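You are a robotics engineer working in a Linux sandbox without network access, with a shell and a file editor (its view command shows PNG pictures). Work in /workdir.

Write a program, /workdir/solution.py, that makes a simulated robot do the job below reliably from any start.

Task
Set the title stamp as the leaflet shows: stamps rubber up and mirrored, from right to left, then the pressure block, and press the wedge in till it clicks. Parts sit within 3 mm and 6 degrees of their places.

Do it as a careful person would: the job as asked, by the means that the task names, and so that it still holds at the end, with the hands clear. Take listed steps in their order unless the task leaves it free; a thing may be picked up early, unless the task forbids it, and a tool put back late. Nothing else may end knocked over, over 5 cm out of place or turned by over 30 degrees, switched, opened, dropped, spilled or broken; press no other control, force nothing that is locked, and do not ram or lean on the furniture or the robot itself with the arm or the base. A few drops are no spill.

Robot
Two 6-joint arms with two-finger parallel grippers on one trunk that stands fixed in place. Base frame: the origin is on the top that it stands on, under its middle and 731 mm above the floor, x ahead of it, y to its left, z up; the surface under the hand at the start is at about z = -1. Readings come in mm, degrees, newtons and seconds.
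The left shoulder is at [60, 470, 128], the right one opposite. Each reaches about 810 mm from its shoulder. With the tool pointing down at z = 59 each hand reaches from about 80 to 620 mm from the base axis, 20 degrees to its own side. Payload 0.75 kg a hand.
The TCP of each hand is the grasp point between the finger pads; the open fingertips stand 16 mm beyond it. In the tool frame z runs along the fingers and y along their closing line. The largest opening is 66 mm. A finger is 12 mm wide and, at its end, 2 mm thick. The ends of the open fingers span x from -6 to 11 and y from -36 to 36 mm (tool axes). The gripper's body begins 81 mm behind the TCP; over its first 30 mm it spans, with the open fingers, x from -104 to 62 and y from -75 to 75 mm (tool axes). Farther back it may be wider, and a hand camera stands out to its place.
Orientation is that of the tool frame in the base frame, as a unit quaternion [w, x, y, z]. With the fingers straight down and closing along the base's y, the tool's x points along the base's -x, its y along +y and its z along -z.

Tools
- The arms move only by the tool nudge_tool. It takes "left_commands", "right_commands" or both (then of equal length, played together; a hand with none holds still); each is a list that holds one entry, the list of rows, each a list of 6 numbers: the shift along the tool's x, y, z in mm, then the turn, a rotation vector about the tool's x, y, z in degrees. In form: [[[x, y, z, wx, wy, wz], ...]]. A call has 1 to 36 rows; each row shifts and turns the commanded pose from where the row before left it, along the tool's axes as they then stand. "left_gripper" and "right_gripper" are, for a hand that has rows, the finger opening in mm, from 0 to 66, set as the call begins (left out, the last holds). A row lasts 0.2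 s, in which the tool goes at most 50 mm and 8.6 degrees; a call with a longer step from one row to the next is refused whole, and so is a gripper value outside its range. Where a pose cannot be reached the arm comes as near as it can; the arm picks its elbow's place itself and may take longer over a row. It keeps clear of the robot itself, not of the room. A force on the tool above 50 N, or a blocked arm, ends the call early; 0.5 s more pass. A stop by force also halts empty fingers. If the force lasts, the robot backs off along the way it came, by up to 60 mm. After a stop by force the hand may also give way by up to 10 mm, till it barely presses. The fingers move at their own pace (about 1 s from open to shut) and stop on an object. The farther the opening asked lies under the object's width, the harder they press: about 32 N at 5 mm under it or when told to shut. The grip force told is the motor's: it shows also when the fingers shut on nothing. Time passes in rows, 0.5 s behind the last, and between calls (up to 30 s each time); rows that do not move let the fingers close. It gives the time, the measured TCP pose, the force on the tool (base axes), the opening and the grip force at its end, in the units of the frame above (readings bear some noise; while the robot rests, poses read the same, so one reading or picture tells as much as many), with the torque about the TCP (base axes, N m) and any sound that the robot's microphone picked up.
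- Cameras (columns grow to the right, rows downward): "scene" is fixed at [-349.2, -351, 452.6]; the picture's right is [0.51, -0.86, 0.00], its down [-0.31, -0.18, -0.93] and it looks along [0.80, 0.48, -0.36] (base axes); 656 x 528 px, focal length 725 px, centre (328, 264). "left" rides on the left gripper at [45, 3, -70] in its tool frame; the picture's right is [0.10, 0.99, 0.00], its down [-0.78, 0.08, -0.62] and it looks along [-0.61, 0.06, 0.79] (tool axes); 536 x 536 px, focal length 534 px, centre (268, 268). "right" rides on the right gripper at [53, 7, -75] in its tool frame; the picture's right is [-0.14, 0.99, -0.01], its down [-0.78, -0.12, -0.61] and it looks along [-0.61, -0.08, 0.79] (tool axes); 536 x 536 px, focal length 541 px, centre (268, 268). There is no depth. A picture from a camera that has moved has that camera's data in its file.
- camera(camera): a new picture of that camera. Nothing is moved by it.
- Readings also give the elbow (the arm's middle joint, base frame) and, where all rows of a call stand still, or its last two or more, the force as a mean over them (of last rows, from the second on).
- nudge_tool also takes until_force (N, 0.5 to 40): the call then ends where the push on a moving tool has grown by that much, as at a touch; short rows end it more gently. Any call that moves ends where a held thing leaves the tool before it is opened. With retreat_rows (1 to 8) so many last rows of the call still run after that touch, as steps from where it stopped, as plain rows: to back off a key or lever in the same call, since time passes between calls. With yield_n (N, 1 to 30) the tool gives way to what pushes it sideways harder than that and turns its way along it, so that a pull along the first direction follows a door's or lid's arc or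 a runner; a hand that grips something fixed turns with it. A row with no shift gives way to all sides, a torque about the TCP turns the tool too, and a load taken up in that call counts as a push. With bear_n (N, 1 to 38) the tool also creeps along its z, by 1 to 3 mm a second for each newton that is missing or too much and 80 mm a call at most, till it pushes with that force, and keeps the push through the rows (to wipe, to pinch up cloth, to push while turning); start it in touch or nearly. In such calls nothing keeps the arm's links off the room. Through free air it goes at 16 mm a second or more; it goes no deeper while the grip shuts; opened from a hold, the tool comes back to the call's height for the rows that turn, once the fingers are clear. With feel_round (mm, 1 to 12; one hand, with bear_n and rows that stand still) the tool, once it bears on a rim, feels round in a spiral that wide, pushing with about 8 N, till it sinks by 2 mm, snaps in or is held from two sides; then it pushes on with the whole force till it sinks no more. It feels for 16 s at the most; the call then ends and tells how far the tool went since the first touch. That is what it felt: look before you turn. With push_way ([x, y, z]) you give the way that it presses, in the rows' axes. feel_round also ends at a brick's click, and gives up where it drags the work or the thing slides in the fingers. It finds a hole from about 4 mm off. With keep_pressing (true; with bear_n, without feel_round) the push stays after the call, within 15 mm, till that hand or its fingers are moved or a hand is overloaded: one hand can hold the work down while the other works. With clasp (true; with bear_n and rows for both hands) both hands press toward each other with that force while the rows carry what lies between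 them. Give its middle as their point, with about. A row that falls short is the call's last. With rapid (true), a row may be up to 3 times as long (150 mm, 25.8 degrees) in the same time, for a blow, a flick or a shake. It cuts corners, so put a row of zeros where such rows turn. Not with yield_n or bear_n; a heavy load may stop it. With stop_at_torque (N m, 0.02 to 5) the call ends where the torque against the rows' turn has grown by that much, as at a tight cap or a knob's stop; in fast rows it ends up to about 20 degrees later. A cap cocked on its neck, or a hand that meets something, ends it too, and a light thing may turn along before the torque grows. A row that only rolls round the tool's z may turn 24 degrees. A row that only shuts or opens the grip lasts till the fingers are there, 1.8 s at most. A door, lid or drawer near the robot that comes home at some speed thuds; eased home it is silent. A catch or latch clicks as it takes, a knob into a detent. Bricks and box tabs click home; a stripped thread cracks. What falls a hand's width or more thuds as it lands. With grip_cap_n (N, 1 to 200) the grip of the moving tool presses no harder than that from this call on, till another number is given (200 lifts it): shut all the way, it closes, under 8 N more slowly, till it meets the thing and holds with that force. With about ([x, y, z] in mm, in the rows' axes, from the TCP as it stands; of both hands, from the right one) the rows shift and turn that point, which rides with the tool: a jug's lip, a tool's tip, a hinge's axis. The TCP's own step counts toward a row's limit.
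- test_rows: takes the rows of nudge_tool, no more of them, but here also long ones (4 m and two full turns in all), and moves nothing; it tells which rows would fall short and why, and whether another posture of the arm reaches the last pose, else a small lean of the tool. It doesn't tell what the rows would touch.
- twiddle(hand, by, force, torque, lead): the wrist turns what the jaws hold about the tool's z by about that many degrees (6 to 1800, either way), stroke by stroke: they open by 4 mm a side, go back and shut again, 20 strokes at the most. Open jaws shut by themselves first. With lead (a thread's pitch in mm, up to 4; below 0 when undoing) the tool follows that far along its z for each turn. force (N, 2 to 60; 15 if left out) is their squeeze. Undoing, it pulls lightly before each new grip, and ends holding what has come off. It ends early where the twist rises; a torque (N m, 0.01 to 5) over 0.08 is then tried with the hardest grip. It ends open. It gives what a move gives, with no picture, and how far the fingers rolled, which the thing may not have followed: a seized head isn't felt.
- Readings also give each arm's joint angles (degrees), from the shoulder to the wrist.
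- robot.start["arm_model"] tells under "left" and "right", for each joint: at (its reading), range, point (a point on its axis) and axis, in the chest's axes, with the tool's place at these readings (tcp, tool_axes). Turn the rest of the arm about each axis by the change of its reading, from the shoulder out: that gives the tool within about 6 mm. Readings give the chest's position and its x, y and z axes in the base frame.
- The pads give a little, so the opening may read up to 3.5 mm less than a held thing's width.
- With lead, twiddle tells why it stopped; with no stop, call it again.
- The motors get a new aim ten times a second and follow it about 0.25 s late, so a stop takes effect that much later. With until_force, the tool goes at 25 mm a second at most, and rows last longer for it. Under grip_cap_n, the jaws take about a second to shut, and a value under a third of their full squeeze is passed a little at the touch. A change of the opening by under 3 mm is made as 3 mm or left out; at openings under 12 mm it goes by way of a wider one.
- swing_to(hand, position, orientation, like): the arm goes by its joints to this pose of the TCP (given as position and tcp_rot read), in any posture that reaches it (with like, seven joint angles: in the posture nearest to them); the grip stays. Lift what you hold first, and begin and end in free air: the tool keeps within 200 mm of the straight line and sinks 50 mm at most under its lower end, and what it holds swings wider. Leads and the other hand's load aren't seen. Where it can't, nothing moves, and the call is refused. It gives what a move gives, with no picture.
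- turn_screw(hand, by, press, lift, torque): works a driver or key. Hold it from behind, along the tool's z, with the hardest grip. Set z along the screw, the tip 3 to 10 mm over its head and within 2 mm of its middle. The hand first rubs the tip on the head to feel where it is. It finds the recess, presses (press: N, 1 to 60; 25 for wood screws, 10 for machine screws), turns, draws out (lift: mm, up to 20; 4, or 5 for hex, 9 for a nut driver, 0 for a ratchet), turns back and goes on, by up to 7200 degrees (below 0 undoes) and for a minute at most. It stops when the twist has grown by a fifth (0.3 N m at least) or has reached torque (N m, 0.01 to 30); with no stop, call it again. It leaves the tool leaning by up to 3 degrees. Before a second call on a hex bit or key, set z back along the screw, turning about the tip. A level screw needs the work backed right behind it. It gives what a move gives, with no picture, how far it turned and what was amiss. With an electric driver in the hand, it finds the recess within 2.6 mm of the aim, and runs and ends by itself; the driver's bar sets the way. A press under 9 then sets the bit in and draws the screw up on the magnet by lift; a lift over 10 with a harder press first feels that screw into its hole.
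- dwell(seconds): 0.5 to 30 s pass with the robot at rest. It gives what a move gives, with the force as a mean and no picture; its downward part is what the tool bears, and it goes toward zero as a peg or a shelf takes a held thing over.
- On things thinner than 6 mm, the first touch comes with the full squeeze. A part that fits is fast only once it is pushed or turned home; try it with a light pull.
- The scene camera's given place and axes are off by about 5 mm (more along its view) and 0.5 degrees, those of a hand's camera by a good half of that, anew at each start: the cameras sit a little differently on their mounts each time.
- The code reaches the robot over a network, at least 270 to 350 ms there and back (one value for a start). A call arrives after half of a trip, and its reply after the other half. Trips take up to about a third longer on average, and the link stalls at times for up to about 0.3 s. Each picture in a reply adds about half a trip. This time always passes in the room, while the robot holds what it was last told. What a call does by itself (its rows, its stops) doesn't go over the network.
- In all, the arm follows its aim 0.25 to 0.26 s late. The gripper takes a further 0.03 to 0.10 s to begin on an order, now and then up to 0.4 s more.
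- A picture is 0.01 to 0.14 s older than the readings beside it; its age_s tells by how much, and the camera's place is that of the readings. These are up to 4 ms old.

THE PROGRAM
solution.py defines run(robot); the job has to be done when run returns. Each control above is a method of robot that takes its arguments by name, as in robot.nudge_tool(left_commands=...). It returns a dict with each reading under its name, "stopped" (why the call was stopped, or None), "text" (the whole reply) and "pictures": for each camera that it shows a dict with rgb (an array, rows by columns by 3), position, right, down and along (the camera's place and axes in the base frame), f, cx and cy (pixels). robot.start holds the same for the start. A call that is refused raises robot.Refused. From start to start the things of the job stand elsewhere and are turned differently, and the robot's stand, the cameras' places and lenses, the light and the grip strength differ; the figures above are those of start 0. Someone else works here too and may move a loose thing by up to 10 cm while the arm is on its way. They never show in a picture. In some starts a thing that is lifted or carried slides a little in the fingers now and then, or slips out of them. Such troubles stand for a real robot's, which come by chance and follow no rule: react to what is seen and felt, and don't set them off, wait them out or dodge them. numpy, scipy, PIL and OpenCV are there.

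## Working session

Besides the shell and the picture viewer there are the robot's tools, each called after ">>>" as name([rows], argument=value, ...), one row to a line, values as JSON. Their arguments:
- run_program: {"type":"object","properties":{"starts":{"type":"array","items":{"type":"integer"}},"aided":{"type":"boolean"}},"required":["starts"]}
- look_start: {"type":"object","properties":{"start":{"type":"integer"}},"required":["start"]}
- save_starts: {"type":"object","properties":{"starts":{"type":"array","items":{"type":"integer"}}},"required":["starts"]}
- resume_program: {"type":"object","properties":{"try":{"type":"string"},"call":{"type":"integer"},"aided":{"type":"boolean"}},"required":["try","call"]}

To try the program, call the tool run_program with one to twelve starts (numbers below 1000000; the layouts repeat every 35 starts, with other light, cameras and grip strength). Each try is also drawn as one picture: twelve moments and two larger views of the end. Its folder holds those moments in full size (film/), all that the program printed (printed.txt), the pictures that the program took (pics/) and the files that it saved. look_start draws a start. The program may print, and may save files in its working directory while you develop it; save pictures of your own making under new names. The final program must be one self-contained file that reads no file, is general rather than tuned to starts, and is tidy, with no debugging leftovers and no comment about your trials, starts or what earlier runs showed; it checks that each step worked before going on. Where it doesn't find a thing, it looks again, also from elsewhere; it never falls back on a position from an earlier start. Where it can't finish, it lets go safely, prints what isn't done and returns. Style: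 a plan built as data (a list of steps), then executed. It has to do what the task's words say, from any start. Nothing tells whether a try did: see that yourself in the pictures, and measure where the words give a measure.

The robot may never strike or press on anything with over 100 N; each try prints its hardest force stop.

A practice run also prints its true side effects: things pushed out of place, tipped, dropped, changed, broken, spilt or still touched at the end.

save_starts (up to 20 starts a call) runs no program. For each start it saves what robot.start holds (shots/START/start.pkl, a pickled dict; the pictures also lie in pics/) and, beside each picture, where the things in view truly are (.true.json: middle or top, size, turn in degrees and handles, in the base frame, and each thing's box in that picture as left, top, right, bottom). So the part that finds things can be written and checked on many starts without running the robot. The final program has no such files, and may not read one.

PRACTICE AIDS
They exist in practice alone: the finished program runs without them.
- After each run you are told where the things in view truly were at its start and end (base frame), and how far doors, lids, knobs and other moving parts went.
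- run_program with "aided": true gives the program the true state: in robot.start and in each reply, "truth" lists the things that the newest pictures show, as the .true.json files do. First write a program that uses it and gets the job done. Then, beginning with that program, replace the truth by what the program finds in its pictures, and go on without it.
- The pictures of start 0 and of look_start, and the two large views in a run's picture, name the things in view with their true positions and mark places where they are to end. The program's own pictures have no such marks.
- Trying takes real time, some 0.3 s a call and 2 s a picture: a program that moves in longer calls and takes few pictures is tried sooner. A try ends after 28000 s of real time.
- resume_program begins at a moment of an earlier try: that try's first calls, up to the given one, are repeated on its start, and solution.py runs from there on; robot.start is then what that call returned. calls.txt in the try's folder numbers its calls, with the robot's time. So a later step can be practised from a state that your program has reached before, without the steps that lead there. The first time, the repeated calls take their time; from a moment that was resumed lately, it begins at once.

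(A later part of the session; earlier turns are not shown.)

```bash
cd /workdir && cat src/a_head.py src/b_const.py src/c_view.py src/d_edges.py
```

```text
import itertools
from dataclasses import dataclass
from functools import cached_property, lru_cache

import cv2
import numpy as np
from scipy.optimize import least_squares
from scipy.spatial.transform import Rotation

HANDS = ("left", "right")

# ------------------------------------------------------------------ rigid poses (4 x 4, mm, degrees)


def pose(rotation=None, position=(0, 0, 0)):
    out = np.eye(4)
    if rotation is not None:
        out[:3, :3] = rotation
    out[:3, 3] = position
    return out


def shift(x=0.0, y=0.0, z=0.0):
    return pose(None, (x, y, z))


def turn(x=0.0, y=0.0, z=0.0):
    """The pose that turns by this rotation vector."""
    return pose(cv2.Rodrigues(np.radians([float(x), float(y), float(z)]))[0])


def inverse(T):
    return pose(T[:3, :3].T, -T[:3, :3].T @ T[:3, 3])


def apply(T, points):
    return np.asarray(points, float) @ T[:3, :3].T + T[:3, 3]


def turn_of(T):
    return Rotation.from_matrix(T[:3, :3]).as_rotvec(degrees=True)


def norm(v):
    return float(np.linalg.norm(v))


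def apart(A, B):
    """Distance and angle between two poses."""
    return norm(A[:3, 3] - B[:3, 3]), norm(turn_of(inverse(A) @ B))


def blend(A, B, share):
    rotation = A @ turn(*share * turn_of(inverse(A) @ B))
    return pose(rotation[:3, :3], A[:3, 3] + share * (B[:3, 3] - A[:3, 3]))


def moved(T, step):
    """T shifted by step[:3] and turned about its own origin by step[3:], in the outer axes."""
    return pose((turn(*step[3:]) @ T)[:3, :3], T[:3, 3] + step[:3])


def step_between(A, B):
    return np.r_[B[:3, 3] - A[:3, 3], turn_of(B @ inverse(A))]

# ------------------------------------------------------------------ the things of the job
# The board's frame: origin on the board under the holder's middle, x along the holder to the right, z up.

GRID = 25.0
BOARD_MIDDLE = np.array([0.0, 30.0])
BOARD_HALF = np.array([390.0, 155.0])

TABLE_LEVEL = -18.0
HOLDER_HALF, HOLDER_TOP = np.array([119.5, 17.4]), 22.0
CHANNEL_HALF, CHANNEL_FLOOR = np.array([111.5, 9.35]), 10.0

# ------------------------------------------------------------------ pictures


def sample(image, pixels):
    """The image at these (column, row) places, interpolated."""
    flat = np.ascontiguousarray(pixels, np.float32).reshape(-1, 2)
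    padded = np.pad(flat, ((0, 1024 - len(flat) % 1024), (0, 0))).reshape(-1, 1024, 2)
    values = cv2.remap(image, padded, None, cv2.INTER_LINEAR, borderMode=cv2.BORDER_CONSTANT)
    return values.reshape(-1, *image.shape[2:])[:len(flat)].reshape(*pixels.shape[:-1], *image.shape[2:])


def blur(image, sigma):
    return cv2.GaussianBlur(image, (0, 0), sigma)


def grown(mask, size):
    return cv2.dilate(mask.astype(np.uint8), np.ones((size, size), np.uint8)) > 0


def camera_pose(picture):
    axes = np.array([picture["right"], picture["down"], picture["along"]]).T
    return pose(Rotation.from_matrix(axes).as_matrix(), picture["position"])


class View:
    """A picture with its camera's pose (eye) in the board's frame."""

    def __init__(self, picture, eye):
        self.rgb = picture["rgb"].astype(np.float32)
        self.light = self.rgb.mean(axis=2)
        self.focal = picture["f"]
        self.centre = np.array([picture["cx"], picture["cy"]]) - 0.5
        self.eye = eye
        self.clear = np.pad(np.ones(np.array(self.rgb.shape[:2]) - 6, np.float32), 3)
        self.grey = np.median(self.rgb.reshape(-1, 3), axis=0)
        self.on_grid = False

    def project(self, points):
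        local = (np.asarray(points, float) - self.eye[:3, 3]) @ self.eye[:3, :3]
        return self.centre + self.focal * local[..., :2] / np.maximum(local[..., 2:], 1.0)

    def rays(self, pixels):
        flat = (pixels - self.centre) / self.focal
        return np.concatenate([flat, np.ones_like(flat[..., :1])], axis=-1)

    def on_plane(self, pixels, height=0.0):
        return meet_plane(self.eye, self.rays(pixels), height)

    def all_pixels(self):
        return np.stack(np.meshgrid(np.arange(self.rgb.shape[1]), np.arange(self.rgb.shape[0])), axis=-1)

    def shows(self, points):
        return sample(self.clear, self.project(points)) > 0.99

    def hide(self, points, margin):
        """Leaves out the pixels within the outline of these points and so many more round it."""
        outline = cv2.convexHull(np.int32(np.clip(self.project(points), -9000, 9000)))
        cv2.fillConvexPoly(self.clear, outline, 0)
        cv2.polylines(self.clear, [outline], True, 0, 2 * margin)

    def covers(self, T, half):
        """Mask of the pixels that look at this box."""
        height, width = self.clear.shape
        far = apply(self.eye, 2000 * self.rays(self.all_pixels()[::2, ::2]))
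        return cv2.resize(np.uint8(behind_box(self.eye[:3, 3], far, T, half)), (width, height)) > 0

    @cached_property
    def tints(self):
        return self.tint(blur(self.rgb, 1.2))

    def tint(self, colours):
        """Log colour against the board's grey: lightness, red - green, yellow - blue."""
        logs = np.log((colours + 4.0) / (self.grey + 4.0))
        return logs @ np.array([[1 / 3, 1, 0.5], [1 / 3, -1, 0.5], [1 / 3, 0, -1]], np.float32)


def behind_box(eye, points, T, half):
    """Whether the box stands between the eye and each point."""
    start = apply(inverse(T), eye)
    way = apply(inverse(T), points) - start + 1e-9
    first, second = (-half - start) / way, (half - start) / way
    enter, leave = np.minimum(first, second).max(axis=-1), np.maximum(first, second).min(axis=-1)
    return (enter < leave) & (leave > 0) & (enter < 1)


def meet_plane(eye, rays, height=0.0):
    way = rays @ eye[:3, :3].T
    return eye[:2, 3] + way[..., :2] * (height - eye[2, 3]) / np.minimum(way[..., 2:], -1e-3)


# ------------------------------------------------------------------ the camera's pose, from the board's grid


def bare_board(view, margin):
    """Mask of the board's free surface; also sets the view's reference grey."""
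    places = view.on_plane(view.all_pixels())
    inside = np.all(np.abs(places - BOARD_MIDDLE) < BOARD_HALF - margin, axis=-1) & (view.clear > 0)
    if inside.sum() < 3000:
        return None
    smooth = blur(view.rgb, 2.0)
    some = smooth[inside][::23]
    view.grey = np.median(some, axis=0)
    tints = view.tint(some)
    warmth = tints[:, 1] + tints[:, 2]
    view.grey = np.median(some[np.abs(warmth - np.percentile(warmth, 25)) < 0.06], axis=0)
    tints = view.tint(smooth)
    return inside & (np.hypot(tints[..., 1], tints[..., 2]) < 0.09) & (np.abs(tints[..., 0]) < 0.6)


def grid_marks(view, margin):
    """Rays to the faint dark lines of the board: (rays, which board axis each one fixes, weight)."""
    bare = bare_board(view, margin)
    if bare is None:
        return None
    light = np.log(view.light + 5)
    ridge = blur(light, 3.0) - blur(light, 0.7)
    bare = ~grown(~bare, 7) & ~grown(np.abs(blur(ridge, 1.0)) > 0.045, 11)
    places = view.on_plane(view.all_pixels()[bare][::11])
    places = places[np.linalg.norm(places - view.eye[:2, 3], axis=1) < 1.9 * view.eye[2, 3] + 60]
    if len(places) < 200:
        return None
    cell = np.clip(np.median(np.hypot(np.linalg.norm(places - view.eye[:2, 3], axis=1), view.eye[2, 3]))
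                   / view.focal, 0.3, 0.7)
    spans = [np.arange(low, high, cell) for low, high in zip(places.min(0) - 5, places.max(0) + 5)]
    pixels = view.project(np.stack(np.meshgrid(*spans, [0.0], indexing="ij"), axis=-1)[:, :, 0])
    valid = sample(bare.astype(np.float32), pixels)
    flat = sample(ridge * bare, pixels)
    rays, axes, weights = [], [], []
    length = 32
    for axis in (0, 1):
        lines, seen, where = (np.swapaxes(a, 0, axis) for a in (flat, valid, pixels))
        lines = cv2.GaussianBlur(cv2.blur(np.ascontiguousarray(lines), (length, 1)), (1, 7), 0.9)
        seen = cv2.blur(np.ascontiguousarray(seen), (length, 7))
        lines, seen, where = (a[:, length // 2::length // 2] for a in (lines, seen, where))
        before, after = np.roll(lines, 1, 0), np.roll(lines, -1, 0)
        depth = lines - np.maximum(np.roll(lines, 4, 0), np.roll(lines, -4, 0))
        if (seen > 0.7).sum() < 100:
            return None
        noise = 1.5 * np.median(np.abs(lines[seen > 0.7])) + 1e-5
        peak = (seen > 0.7) & (lines > before) & (lines >= after) & (depth > 2.2 * noise) & (lines > 1.8 * noise)
        part = 0.5 * (after - before)[peak] / (2 * lines - before - after)[peak]
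        spots = where[peak] + part[:, None] * (np.roll(where, -1, 0) - where)[peak]
        rays.append(view.rays(spots))
        axes.append(np.full(len(spots), axis))
        weights.append(np.minimum(depth[peak] / noise - 1.7, 3.0) / 3.0)
    return np.vstack(rays), np.concatenate(axes), np.concatenate(weights)


def settle_on_grid(eye, prior, spread, marks, widths):
    """Least squares of the marks against the nearest grid lines: (pose, support, covariance)."""
    rays, axes, weights = marks
    rows = np.arange(len(axes))
    for width in widths:
        places = meet_plane(eye, rays)
        miss = (places - BOARD_MIDDLE + GRID / 2)[rows, axes] % GRID - GRID / 2
        reach = np.c_[places, np.zeros(len(rows))] - eye[:3, 3]
        slope = np.eye(3)[axes]
        slope[:, 2] = -reach[rows, axes] / reach[:, 2]
        jacobian = np.c_[slope, np.radians(np.cross(reach, slope))]
        trust = weights * np.exp(-0.5 * (miss / width) ** 2)
        weighted = jacobian.T * trust / width ** 2
        normal = weighted @ jacobian + np.diag(spread ** -2.0)
        eye = moved(eye, np.linalg.solve(normal, step_between(eye, prior) / spread ** 2 - weighted @ miss))
    chance = 2.5 * widths[-1] / GRID
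    support = [(trust - chance * weights)[axes == axis].sum() for axis in (0, 1)]
    return eye, np.array(support), np.linalg.inv(normal)


def fit_grid(view, millimetres, degrees, yaw=None, margin=6):
    """Corrects view.eye, good to about so much, by the grid. Gives the covariance, or None without a grid."""
    marks = grid_marks(view, margin)
    if marks is None or min(np.bincount(marks[1], minlength=2)) < 8:
        return None
    rays, axes, weights = marks
    prior, yaw = view.eye, yaw or degrees

    def steps(limit, step):
        return np.arange(-round(limit / step), round(limit / step) + 1) * step

    guesses = []
    lifts = steps(millimetres, 0.03 * prior[2, 3] if prior[2, 3] < 200 else 6.0)
    for angles in itertools.product(steps(degrees, 2.0), steps(degrees, 2.0), steps(yaw, 2.0)):
        offsets = (meet_plane(moved(prior, np.r_[0, 0, 0, angles]), rays) - prior[:2, 3])[np.arange(len(axes)), axes]
        places = np.outer(1 + lifts / prior[2, 3], offsets) + (prior[:2, 3] - BOARD_MIDDLE)[axes]
        waves = np.exp(2j * np.pi * places / GRID) @ (weights[:, None] * np.eye(2)[axes])
        for lift, wave in zip(lifts, waves):
            guesses.append((np.abs(wave).sum(), np.r_[-np.angle(wave) * GRID / (2 * np.pi), lift, angles]))
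    guesses.sort(key=lambda guess: -guess[0])
    spread = np.array([millimetres] * 3 + [degrees, degrees, yaw], float)
    fits = [settle_on_grid(moved(prior, step), prior, spread, marks, (3, 2, 2, 1.4, 1.4, 1, 0.7, 0.7, 0.5, 0.5))
            for step in [np.zeros(6)] + [guess[1] for guess in guesses[:14]]]
    eye, support, covariance = max(
        fits, key=lambda fit: fit[1].sum() - np.sum((step_between(prior, fit[0]) / spread) ** 2))
    if support.min() < 4 or support.sum() < max(14, 0.3 * weights.sum()):
        return None
    view.eye, view.on_grid = eye, True
    return covariance

# ------------------------------------------------------------------ fitting a thing's edges to pictures

# An edge's weight by which of its two faces the camera sees: neither, the first, the second, both.
CREASE, RIM, FIRST_FACE = (0, 1, 1, 0.3), (0, 1, 1, 0), (0, 1, 0, 1)
UP = np.array([0.0, 0.0, 1.0])
ALONG_EDGE = np.linspace(0.1, 0.9, 7)[:, None]


class Wire:
    """Short straight edges, each with the normals of the two faces that meet there."""

    def __init__(self, edges, piece=10.0):
        rows = []
        for start, end, first, second, weights in edges:
            stops = np.linspace(start, end, int(np.ceil(norm(np.subtract(end, start)) / piece)) + 1)
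            rows += [((a, b), (first, second), np.multiply(weights, norm(b - a))) for a, b in zip(stops, stops[1:])]
        self.ends, self.normals, self.weights = (np.array(column, float) for column in zip(*rows))

    def probes(self, view, poses, along=ALONG_EDGE, hidden=None):
        """For each pose and edge: pixels along it, its normal in the picture, its weight, and if it is in sight."""
        local = self.ends[:, :1] + along * (self.ends[:, 1:] - self.ends[:, :1])
        points = local @ poses[:, None, :3, :3].swapaxes(-1, -2) + poses[:, None, None, :3, 3]
        eyes = np.einsum("pi,pij->pj", view.eye[:3, 3] - poses[:, :3, 3], poses[:, :3, :3])
        facing = np.einsum("pei,efi->pef", eyes[:, None] - self.ends[:, 0], self.normals) > 0
        weights = self.weights[np.arange(len(local)), facing @ [1, 2]]
        pixels = view.project(points)
        across = (pixels[:, :, -1] - pixels[:, :, 0])[..., ::-1] * [1, -1]
        across /= np.linalg.norm(across, axis=-1, keepdims=True) + 1e-9
        seen = sample(view.clear, pixels) > 0.99
        if hidden is not None:
            seen &= ~hidden(view.eye[:3, 3], points)
        return pixels, across, weights, seen


def rectangle(half_x, half_y, z):
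    return np.array([[half_x, -half_y, z], [half_x, half_y, z], [-half_x, half_y, z], [-half_x, -half_y, z]], float)


SIDES = np.array([[1.0, 0, 0], [0, 1, 0], [-1, 0, 0], [0, -1, 0]])


def ring_edges(corners, cap, weights):
    return [(corners[i], corners[(i + 1) % 4], SIDES[i], cap, weights) for i in range(4)]


def post_edges(lower, upper):
    faces = [np.cross(lower[(i + 1) % 4] - lower[i], upper[i] - lower[i]) for i in range(4)]
    return [(lower[i], upper[i], faces[i - 1], faces[i], CREASE) for i in range(4)]


def solid_edges(*levels):
    """Edges of a solid given by its rectangular sections from the foot up."""
    edges = ring_edges(levels[0], -UP, CREASE) + ring_edges(levels[-1], UP, CREASE)
    return edges + [edge for pair in zip(levels, levels[1:]) for edge in post_edges(*pair)]


def contrast_image(view, sigma):
    """The picture as lightness and two stressed colour differences, so that shadows count for less."""
    mix = np.array([[1 / 3, 1.3, 0.65], [1 / 3, -1.3, 0.65], [1 / 3, 0, -1.3]], np.float32)
    return blur((view.rgb / view.grey.astype(np.float32)) @ mix, sigma)


def edge_scores(view, wire, poses, width, hidden=None):
    """How well the wire at each pose lies on edges of the picture (0 to 1), and the share of it in sight."""
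    image = contrast_image(view, 0.6 * width)
    scores, shares = [], []
    for some in np.array_split(poses, len(poses) // 1500 + 1):
        pixels, across, weights, seen = wire.probes(view, some, ALONG_EDGE[::3 if len(poses) > 99 else 1], hidden)
        reach = width * across[:, :, None]
        step = (sample(image, pixels + reach) - sample(image, pixels - reach)) * seen[..., None]
        step = np.linalg.norm(step.sum(axis=2), axis=-1) / np.maximum(seen.sum(axis=2), 1)
        shown, whole = weights * seen.mean(axis=2), weights.sum(axis=1)
        scores.append((shown * step / (step + 0.15)).sum(axis=1) / (0.75 * shown.sum(axis=1) + 0.25 * whole))
        shares.append(shown.sum(axis=1) / whole)
    return np.concatenate(scores), np.concatenate(shares)


def edge_offsets(view, image, wire, T, reach, hidden):
    """Where the picture's edges lie beside the wire's: (edge middles, normals, offsets in pixels, weights)."""
    pixels, across, weights, seen = (a[0] for a in wire.probes(view, T[None], hidden=hidden))
    offsets = np.arange(-np.ceil(reach) - 1.5, np.ceil(reach) + 2, 0.5)
    profile = sample(image, pixels[:, :, None] + offsets[:, None] * across[:, None, None])
    profile = (profile * seen[..., None, None]).sum(axis=1) / np.maximum(seen.sum(axis=1), 1)[:, None, None]
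    slope, offsets = np.linalg.norm(profile[:, 4:] - profile[:, :-4], axis=-1), offsets[3:-3]
    before, here, after = slope[:, :-2], slope[:, 1:-1], slope[:, 2:]
    peaks = here * ((here > before) & (here >= after))
    best = np.arange(len(here)), np.argmax(np.sqrt(peaks) * np.exp(-(offsets / reach) ** 2), axis=1)
    found = offsets[best[1]] + 0.25 * (after - before)[best] / np.maximum((2 * here - before - after)[best], 1e-4)
    strength = peaks[best] ** 2 / (peaks[best] ** 2 + 0.06 ** 2)
    return across, np.where(strength > 0, found, 0.0), weights * seen.mean(axis=1) ** 2, strength


FLAT = np.eye(6)[[0, 1, 5]] * [[5], [5], [10]]


def fit_wire(views, wire, T, freedom=FLAT, reaches=(2.0, 1.4, 1.0, 0.7, 0.7), hidden=None):
    """Moves pose T along the rows of freedom (each a likely step) onto the edges: (pose, share that fits)."""
    images = [contrast_image(view, 0.7) for view in views]
    middles = wire.ends.mean(axis=1)
    start, amounts, share = T, np.zeros(len(freedom)), 0.0
    for reach in reaches:
        normal, pull = np.eye(len(freedom)), -amounts
        fitting = shown = 0.0
        for view, image in zip(views, images):
            pixels = max(reach * view.focal / norm(T[:3, 3] - view.eye[:3, 3]), 1.8)
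            across, offsets, weights, strength = edge_offsets(view, image, wire, T, pixels, hidden)
            here = view.project(apply(T, middles))
            jacobian = np.array([((view.project(apply(moved(T, 0.01 * way), middles)) - here) * across).sum(axis=1)
                                 for way in freedom]) / 0.01
            trust = weights * strength / (1 + (offsets / (0.5 * pixels)) ** 4)
            normal += (jacobian * trust / 8) @ jacobian.T
            pull = pull + jacobian @ (trust * offsets / 8)
            fitting, shown = fitting + trust.sum(), shown + weights.sum()
        amounts = amounts + np.linalg.solve(normal, pull)
        T, share = moved(start, amounts @ freedom), fitting / max(shown, 1.0)
    return T, share
```

```bash
cd /workdir && cat src/e_parts.py src/f_find.py
```

```text
# ------------------------------------------------------------------ what the parts look like

STROKE = 2.4
OVAL = [(4.3 * np.cos(a), 5.5 * np.sin(a)) for a in np.linspace(0, 2 * np.pi, 25)]
HALF_HEART = [(0, 3.4), (1.5, 5.3), (3.5, 6), (5.5, 5.2), (6.7, 2.8), (5.8, 0), (0, -6.3)]
LETTERS = {
    "M": [[(-5, -5.5), (-5, 5.5), (0, -2), (5, 5.5), (5, -5.5)]],
    "O": [OVAL],
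    "N": [[(-4, 5.5), (-4, -5.5), (4, 5.5), (4, -5.5)]],
    "T": [[(-4.6, 5.5), (4.6, 5.5)], [(0, 5.5), (0, -5.5)]],
    "H": [[(-4, 5.5), (-4, -5.5)], [(4, 5.5), (4, -5.5)], [(-4, 0), (4, 0)]],
    "F": [[(-4, 5.5), (3.5, 5.5), (3.5, -5.5)], [(3.5, 0), (-2.5, 0)]],
    "E": [[(-4, 5.5), (3.5, 5.5), (3.5, -5.5), (-4, -5.5)], [(3.5, 0), (-2.5, 0)]],
    "A": [[(-4.5, -5.5), (0, 5.5), (4.5, -5.5)], [(-2.8, -1.7), (2.8, -1.7)]],
    "Y": [[(-4.5, 5.5), (0, 0), (4.5, 5.5)], [(0, 0), (0, -5.5)]],
}
SIGNS = {
    "heart": HALF_HEART + [(-x, y) for x, y in HALF_HEART[::-1]],
    "star": [((3.1 if i % 2 else 7.2) * np.sin(i * np.pi / 5), (3.1 if i % 2 else 7.2) * np.cos(i * np.pi / 5))
             for i in range(10)],
}
# Hue (degrees, from red towards yellow) and usual saturation of each part's body against the grey board.
COLOURS = {"M": (23, 0.65), "O": (51, 0.6), "N": (71, 0.55), "T": (149, 0.29), "H": (199, 0.4), "F": (-125, 0.35),
           "E": (-50, 0.26), "A": (45, 0.17), "Y": (0, 0), "heart": (14, 0.32), "star": (0, 0),
           "block": (58, 0.32), "wedge": (73, 0.7)}

GLYPHS = list(LETTERS) + list(SIGNS)
STAMP_HALF = np.array([9, 9, 14.75])
GLYPH_HEIGHT = 14.3


@lru_cache(None)
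def glyph_bitmap(name):
    """The mirrored sign as it looks on the rubber: 20 x 20 mm at 10 pixels a mm, rows along +y."""
    bitmap = np.zeros((201, 201), np.uint8)
    lines = [np.round(np.multiply(line, 10) + 100).astype(np.int32) for line in LETTERS.get(name) or [SIGNS[name]]]
    if name in LETTERS:
        return cv2.polylines(bitmap, lines, False, 1, int(10 * STROKE))
    return cv2.fillPoly(bitmap, lines, 1)


def glyph_edges(name):
    """The raised sign's outline: at its foot where the camera sees its wall, else at its top."""
    edges = []
    for contour in cv2.findContours(glyph_bitmap(name), cv2.RETR_LIST, cv2.CHAIN_APPROX_NONE)[0]:
        corners = [np.r_[(p[0] - 100) / 10, GLYPH_HEIGHT] for p in cv2.approxPolyDP(contour, 1.2, True)]
        edges += [(a + rise * UP, b + rise * UP, np.cross(b - a, UP), UP, weights)
                  for a, b in zip(corners, np.roll(corners, 1, 0)) if norm(a - b) > 1.2
                  for rise, weights in ((-0.5, (0, 0, 0, 0.7)), (0.5, (0, 0, 0.7, 0)))]
    return edges


FACE_SPOTS = np.array([(x, y) for x in np.arange(-7.5, 8, 0.5) for y in np.arange(-7.5, 8, 0.5) if np.hypot(x, y) < 8])


def standardised(values):
    values = values - values.mean(axis=-1, keepdims=True)
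    return values / (np.linalg.norm(values, axis=-1, keepdims=True) + 1e-6)


@lru_cache(None)
def glyph_templates(step):
    """Lightness at FACE_SPOTS of every glyph, turned in steps of so many degrees: [glyph, turn, spot]."""
    spots = np.array([FACE_SPOTS @ turn(z=angle)[:2, :2] for angle in range(0, 360, step)]) * 10 + 100
    return standardised(np.array([sample(blur(1 - np.float32(glyph_bitmap(g)), 5), spots) for g in GLYPHS]))


def box_corners(half):
    return np.array(list(itertools.product((-1, 1), repeat=3))) * half


class Kind:
    """One sort of part. Its frame: origin in its middle, axes those of the holder when it is set."""

    def __init__(self, name):
        self.name, self.is_stamp = name, name in GLYPHS
        flat, on_edge, over = turn(y=90), turn(x=90), turn(x=180)
        if self.is_stamp:
            self.half, self.grip_height = STAMP_HALF, 3.3
            foot, top, pad = rectangle(8.85, 8.85, -14.75), rectangle(8.85, 8.85, 12.3), rectangle(8.4, 8.4, 13.45)
            edges = (ring_edges(foot, -UP, CREASE) + post_edges(foot, top) + ring_edges(top, UP, FIRST_FACE)
                     + ring_edges(pad, UP, RIM))
            self.outlines = [(flat, 360), (over, 90), (np.eye(4), 90)]
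        elif name == "block":
            self.half, self.grip_height = np.array([7.0, 9, 13]), 4.5
            edges = solid_edges(rectangle(6.8, 8.8, -12.8), rectangle(6.8, 8.8, 12.8))
            self.outlines = [(np.eye(4), 180), (flat, 180), (on_edge, 180)]
        else:
            self.half, self.grip_height = np.array([5.0, 9, 16]), 6.0
            edges = solid_edges(rectangle(3, 8.85, -15.8), rectangle(4.8, 8.85, -6.8), rectangle(4.8, 8.85, 15.8))
            self.outlines = [(flat, 360), (on_edge, 360), (np.eye(4), 180), (over, 180)]
        self.rough_wire = Wire(edges, piece=30)
        self.body_wire = Wire(edges)
        self.wire = Wire(edges + glyph_edges(name)) if self.is_stamp else self.body_wire
        self.twins = [np.eye(4)] + [turn(z=180)] * (name in ("O", "N", "H", "block", "wedge"))
        faces = [n for n in np.vstack([np.eye(3), -np.eye(3)]) if not (self.is_stamp and n[2] > 0)]
        self.paint_normals = np.repeat(faces, 4, axis=0)
        self.paint_spots = self.half * [n + 0.62 * (a * np.roll(n, 1) + b * np.roll(n, 2))
                                        for n in faces for a in (-1, 1) for b in (-1, 1)]

    def resting(self, stance, x, y, yaw, level):
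        """Its pose on a level surface."""
        return shift(x, y, level + np.abs(stance[2, :3]) @ self.half) @ turn(z=yaw) @ stance

    def likeness(self, tints):
        """How much each colour looks like its body's, 0 to 1."""
        hue, saturation = COLOURS[self.name]
        found = np.hypot(tints[..., 1], tints[..., 2])
        if not saturation:
            return np.exp(-(found / 0.08) ** 2)
        off = (np.degrees(np.arctan2(tints[..., 2], tints[..., 1])) - hue + 180) % 360 - 180
        ratio = np.log((found + 0.01) / saturation)
        return np.exp(-(off / (16 if 0 < hue < 90 else 28)) ** 4 - (ratio / 0.8) ** 4)


KINDS = {name: Kind(name) for name in COLOURS}


@dataclass(eq=False)
class Part:
    """A part as it was seen. It is named once its glyph has been read, and guessed till seen from close by."""
    kind: Kind
    pose: np.ndarray
    score: float = 1.0
    named: bool = False
    guessed: bool = False

    @property
    def place(self):
        return self.pose[:3, 3]

    @property
    def box(self):
        return self.pose, self.kind.half

    @property
    def corners(self):
        return apply(self.pose, box_corners(self.kind.half))

    @property
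    def level(self):
        return self.corners[:, 2].min()

    @property
    def upright(self):
        return self.pose[2, 2] > 0.8


def holder_wire():
    mark = rectangle(5.1, 2.6, HOLDER_TOP) + [-106.4, -14.2, 0]
    return Wire(ring_edges(rectangle(*HOLDER_HALF, HOLDER_TOP), UP, (0, 1, 1, 0.7))
                + ring_edges(rectangle(*CHANNEL_HALF + 1.5, HOLDER_TOP), UP, (0, 0, 0.4, 0))
                + ring_edges(rectangle(*CHANNEL_HALF, HOLDER_TOP - 1.5), UP, (0, 0, 0.2, 0.4))
                + ring_edges(mark, UP, (0, 3, 3, 3)), piece=20)


HOLDER_WIRE = holder_wire()

# ------------------------------------------------------------------ finding parts in a picture


def level_at(place):
    """Height of the surface under this place: the board's or the table's."""
    return 0.0 if np.all(np.abs(place[:2] - BOARD_MIDDLE) < BOARD_HALF + 2) else TABLE_LEVEL


def plane_cells(view, height, near=None):
    """Millimetre cells of a level plane, over what the view shows of the work area or round a near place."""
    places = view.on_plane(view.all_pixels()[::8, ::8], height).reshape(-1, 2)
    reach = 1.7 * (view.eye[2, 3] - height) + 60
    low = np.max([places.min(0), view.eye[:2, 3] - reach, BOARD_MIDDLE - BOARD_HALF - 130], axis=0)
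    high = np.min([places.max(0), view.eye[:2, 3] + reach, BOARD_MIDDLE + BOARD_HALF + [130, 45]], axis=0)
    if near is not None:
        low, high = np.maximum(low, near[:2] - 45), np.minimum(high, near[:2] + 45)
    spans = [np.arange(a, max(b, a + 2)) for a, b in zip(low, high)]
    return np.stack(np.meshgrid(*spans, [height], indexing="ij"), axis=-1)[:, :, 0]


def peaks_of(cells, strength, least, most):
    peaks = (strength > least) & (strength >= cv2.dilate(strength, np.ones((15, 15))))
    return cells[peaks][np.argsort(-strength[peaks])[:most]]


def paint_scores(view, kind, poses, hidden=None):
    """How well the colours on the faces in sight suit this kind, for each pose."""
    likeness = np.float32(kind.likeness(view.tints))
    points = kind.paint_spots @ poses[:, :3, :3].swapaxes(-1, -2) + poses[:, None, :3, 3]
    sight = view.eye[:3, 3] - points
    facing = (kind.paint_normals @ poses[:, :3, :3].swapaxes(-1, -2) * sight).sum(-1) / np.linalg.norm(sight, axis=-1)
    pixels = view.project(points)
    weights = np.maximum(facing - 0.15, 0) * sample(view.clear, pixels)
    if hidden is not None:
        weights *= ~hidden(view.eye[:3, 3], points)
    return ((weights * sample(likeness, pixels)).sum(axis=1) + 0.1) / (weights.sum(axis=1) + 0.2)


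def read_face(view, T):
    """Match of the rubber face at pose T with every glyph in each quarter turn: [glyph, turn]."""
    pixels = view.project(apply(T, np.c_[FACE_SPOTS, np.full(len(FACE_SPOTS), GLYPH_HEIGHT)]))
    seen = sample(view.clear, pixels) > 0.99
    eye = apply(inverse(T), view.eye[:3, 3])
    if seen.mean() < 0.8 or eye[2] - GLYPH_HEIGHT < 0.2 * norm(eye):
        return np.zeros((len(GLYPHS), 4))
    return standardised(glyph_templates(90)[..., seen]) @ standardised(sample(view.light, pixels)[seen])


def glyph_match(view, kind, T):
    """Match of the rubber face at pose T with this kind's glyph; 0 if another glyph or turn suits it better."""
    match = read_face(view, T)
    own = match[GLYPHS.index(kind.name), 0]
    return own if own > match.max() - 0.02 else 0.0


def standing_stamps(view, level, near=None):
    """Stamps that stand rubber up on this level, found and named by their dark glyphs."""
    cells = plane_cells(view, level + STAMP_HALF[2] + GLYPH_HEIGHT, near)
    light = sample(view.light, view.project(cells))
    ink = 1 - (light + 1) / (cv2.morphologyEx(light, cv2.MORPH_CLOSE, np.ones((13, 13))) + 1)
    inked = (blur(np.maximum(ink - 0.15, 0) * view.shows(cells), 4.0) > 0.04) & view.shows(cells)
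    face = np.pad(FACE_SPOTS, ((0, 0), (0, 1)))

    def matches(places, thinned):
        patches = sample(view.light, view.project(places[:, None] + face[::thinned]))
        return standardised(glyph_templates(10)[..., ::thinned]) @ standardised(patches).T

    strength = np.zeros(inked.shape, np.float32)
    strength[inked] = matches(cells[inked], 5).max(axis=(0, 1))
    found = []
    for seed in peaks_of(cells, strength, 0.65, 30):
        match = matches(seed[None], 1)[..., 0]
        likely = (match > match.max() - 0.07) & (match >= np.maximum(np.roll(match, 1, 1), np.roll(match, -1, 1)))
        fits = []
        for glyph, angle in np.argwhere(likely):
            kind = KINDS[GLYPHS[glyph]]
            T, share = fit_wire([view], kind.wire, kind.resting(np.eye(4), *seed[:2], 10 * angle, level))
            if glyph_match(view, kind, T) > 0.72 and share > 0.52 and paint_scores(view, kind, T[None])[0] > 0.25:
                fits.append(Part(kind, T, share + glyph_match(view, kind, T), named=True))
        found += sorted(fits, key=lambda part: part.score)[-1:]
    return found


def odd_patches(view, level, known, near=None):
    """Places that differ from the bare surface and that no known box explains, each with its colours."""
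    tints = view.tints
    board = view.covers(shift(*BOARD_MIDDLE, level / 2), np.r_[BOARD_HALF, 0.1 - level / 2])
    free = (view.clear > 0) & (board if level == 0 else ~grown(board, 5))
    for T, half in known:
        free &= ~view.covers(T, half + 1.5)
    if free.sum() < 500:
        return []
    ground = np.median(tints[free], axis=0)
    colour = np.hypot(tints[..., 1] - ground[1], tints[..., 2] - ground[2]) / 0.15
    detail = np.abs(tints[..., 0] - blur(tints[..., 0], 6.0)) / 0.1
    odd = np.maximum(np.clip(colour - 0.4, 0, 1) * free, np.clip(detail - 0.5, 0, 1) * ~grown(~free, 17))
    cells = plane_cells(view, level + 10, near)
    patches = []
    for seed in peaks_of(cells, blur(sample(np.float32(odd), view.project(cells)), 7.0), 0.15, 6):
        spots = view.project(seed + np.pad(FACE_SPOTS[::3], ((0, 0), (0, 1))))
        patches.append((seed, sample(tints, spots)))
    return patches


def outline_score(views, kind, T, hidden=None):
    """How well a part at this pose explains the views, by edges and colour."""
    edges, shares = np.array([edge_scores(view, kind.body_wire, T[None], 1.5, hidden) for view in views])[..., 0].T
    paints = np.array([paint_scores(view, kind, T[None], hidden)[0] for view in views])
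    return float(np.average(edges * (0.4 + 0.6 * paints), weights=shares + 1e-6))


def rough_scores(views, kind, poses, hidden=None):
    widths = [max(2.0, 1.2 * view.focal / norm(poses[0, :3, 3] - view.eye[:3, 3])) for view in views]
    return sum(edge_scores(view, kind.rough_wire, poses, width, hidden)[0] for view, width in zip(views, widths))


def best_outline(views, kind, seed, level, hidden=None):
    """The part of this kind, resting on this level near the seed, that suits the views best."""
    nudges = np.array([shift(x, y) for x in np.arange(-10, 11, 2.0) for y in np.arange(-10, 11, 2.0)])
    fits = []
    for stance, span in kind.outlines:
        middle = views[0].on_plane(views[0].project(seed), kind.resting(stance, 0, 0, 0, level)[2, 3])
        poses = np.array([kind.resting(stance, *middle, yaw, level) for yaw in range(0, span, 10)])
        poses = (nudges[:, None] @ poses).reshape(-1, 4, 4)
        paint = np.mean([paint_scores(view, kind, poses) for view in views], axis=0)
        likely = paint >= np.percentile(paint, 70)
        rough = poses[likely][np.argmax(rough_scores(views, kind, poses[likely], hidden) * (0.4 + 0.6 * paint[likely]))]
        for way in (0, 180)[:1 + (span == 360)]:
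            T = fit_wire(views, kind.body_wire, moved(rough, np.r_[0, 0, 0, 0, 0, way]), hidden=hidden)[0]
            fits.append(Part(kind, T, outline_score(views, kind, T, hidden)))
    return max(fits, key=lambda part: part.score)


def refit(views, part, freedom=FLAT, hidden=None):
    """The part as the views show it, sought along the rows of freedom; its score is the share of edges that fit.

    It stays close to where it was unless a pose farther off fits clearly better."""
    kind = part.kind
    steps = np.array(list(itertools.product(np.linspace(-1.5, 1.5, 11), repeat=3))) @ freedom[:3]
    poses = np.array([moved(part.pose, step) for step in steps])
    wire = kind.wire if part.named else kind.body_wire
    rough = poses[np.argmax(rough_scores(views, kind, poses, hidden))]
    fits = [fit_wire(views, wire, start, ways, hidden=hidden)
            for start, ways in ((part.pose, freedom / 16), (part.pose, freedom), (rough, freedom))]
    T, share = max(fits, key=lambda fit: fit[1] - 0.15 * norm(step_between(part.pose, fit[0]) @ np.linalg.pinv(freedom)))
    in_sight = max(edge_scores(view, wire, T[None], 1.5, hidden)[1][0] for view in views)
    trace("    refit", [view.n for view in views], kind.name, step_between(part.pose, T), share, "of", *[fit[1] for fit in fits], "seen", in_sight, "paint", paint_scores(views[0], kind, T[None], hidden)[0], "glyph", glyph_match(views[0], kind, T) if part.named else "-")
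    return Part(kind, T, share if in_sight > 0.2 else 0.0, part.named)


def hidden_by(boxes):
    """A test of which points these boxes hide from an eye."""
    return lambda eye, points: np.any([behind_box(eye, points, T, half - 0.6) for T, half in boxes], axis=0)


def read_leaflet(view):
    """The stamps' names from right to left in the leaflet's drawing of the holder from above, or None."""
    sheet = np.stack(np.meshgrid(np.arange(-320, 320, 0.4), np.arange(0, 300, 0.4), [0.0]), axis=-1)[:, :, 0]
    pixels = np.float32(view.project(apply(LEAFLET, sheet)))
    light = sample(view.light, pixels)
    dark = (light < 0.6 * cv2.morphologyEx(light, cv2.MORPH_CLOSE, np.ones((65, 5)))) & (sample(view.clear, pixels) > 0)
    for outline in cv2.findContours(np.uint8(dark), cv2.RETR_LIST, cv2.CHAIN_APPROX_NONE)[0]:
        short, long = sorted(cv2.minAreaRect(outline)[1])
        if short < 25 or not 5.5 < long / short < 8:
            continue
        corners = rectangle(*HOLDER_HALF, 0)[:, :2]
        drawn = outline[np.argmax(outline[:, 0] @ np.sign(corners).T, axis=0)]
        warp = cv2.getPerspectiveTransform(np.float32(corners), np.float32(drawn))
        nudges = np.array(list(itertools.product(np.arange(-2, 2.1, 0.5), repeat=2)))
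        spots = np.vstack([size * FACE_SPOTS + nudges[:, None] for size in (0.92, 1.0)])
        matches = []
        for x in np.arange(CHANNEL_HALF[0] - 9, 24 - CHANNEL_HALF[0], -18):
            where = cv2.perspectiveTransform(spots + [x, 0], warp)
            matches.append((glyph_templates(90)[:, 0] @ standardised(sample(light, where)).T).max(axis=1))
        trace("leaflet", drawn[0] * 0.4 - [320, 0], np.max(matches, axis=1), np.diff(np.sort(matches, axis=1))[:, -1])
        if np.max(matches, axis=1).min() > 0.8:
            return [GLYPHS[index] for index in np.argmax(matches, axis=1)]
    return None
```

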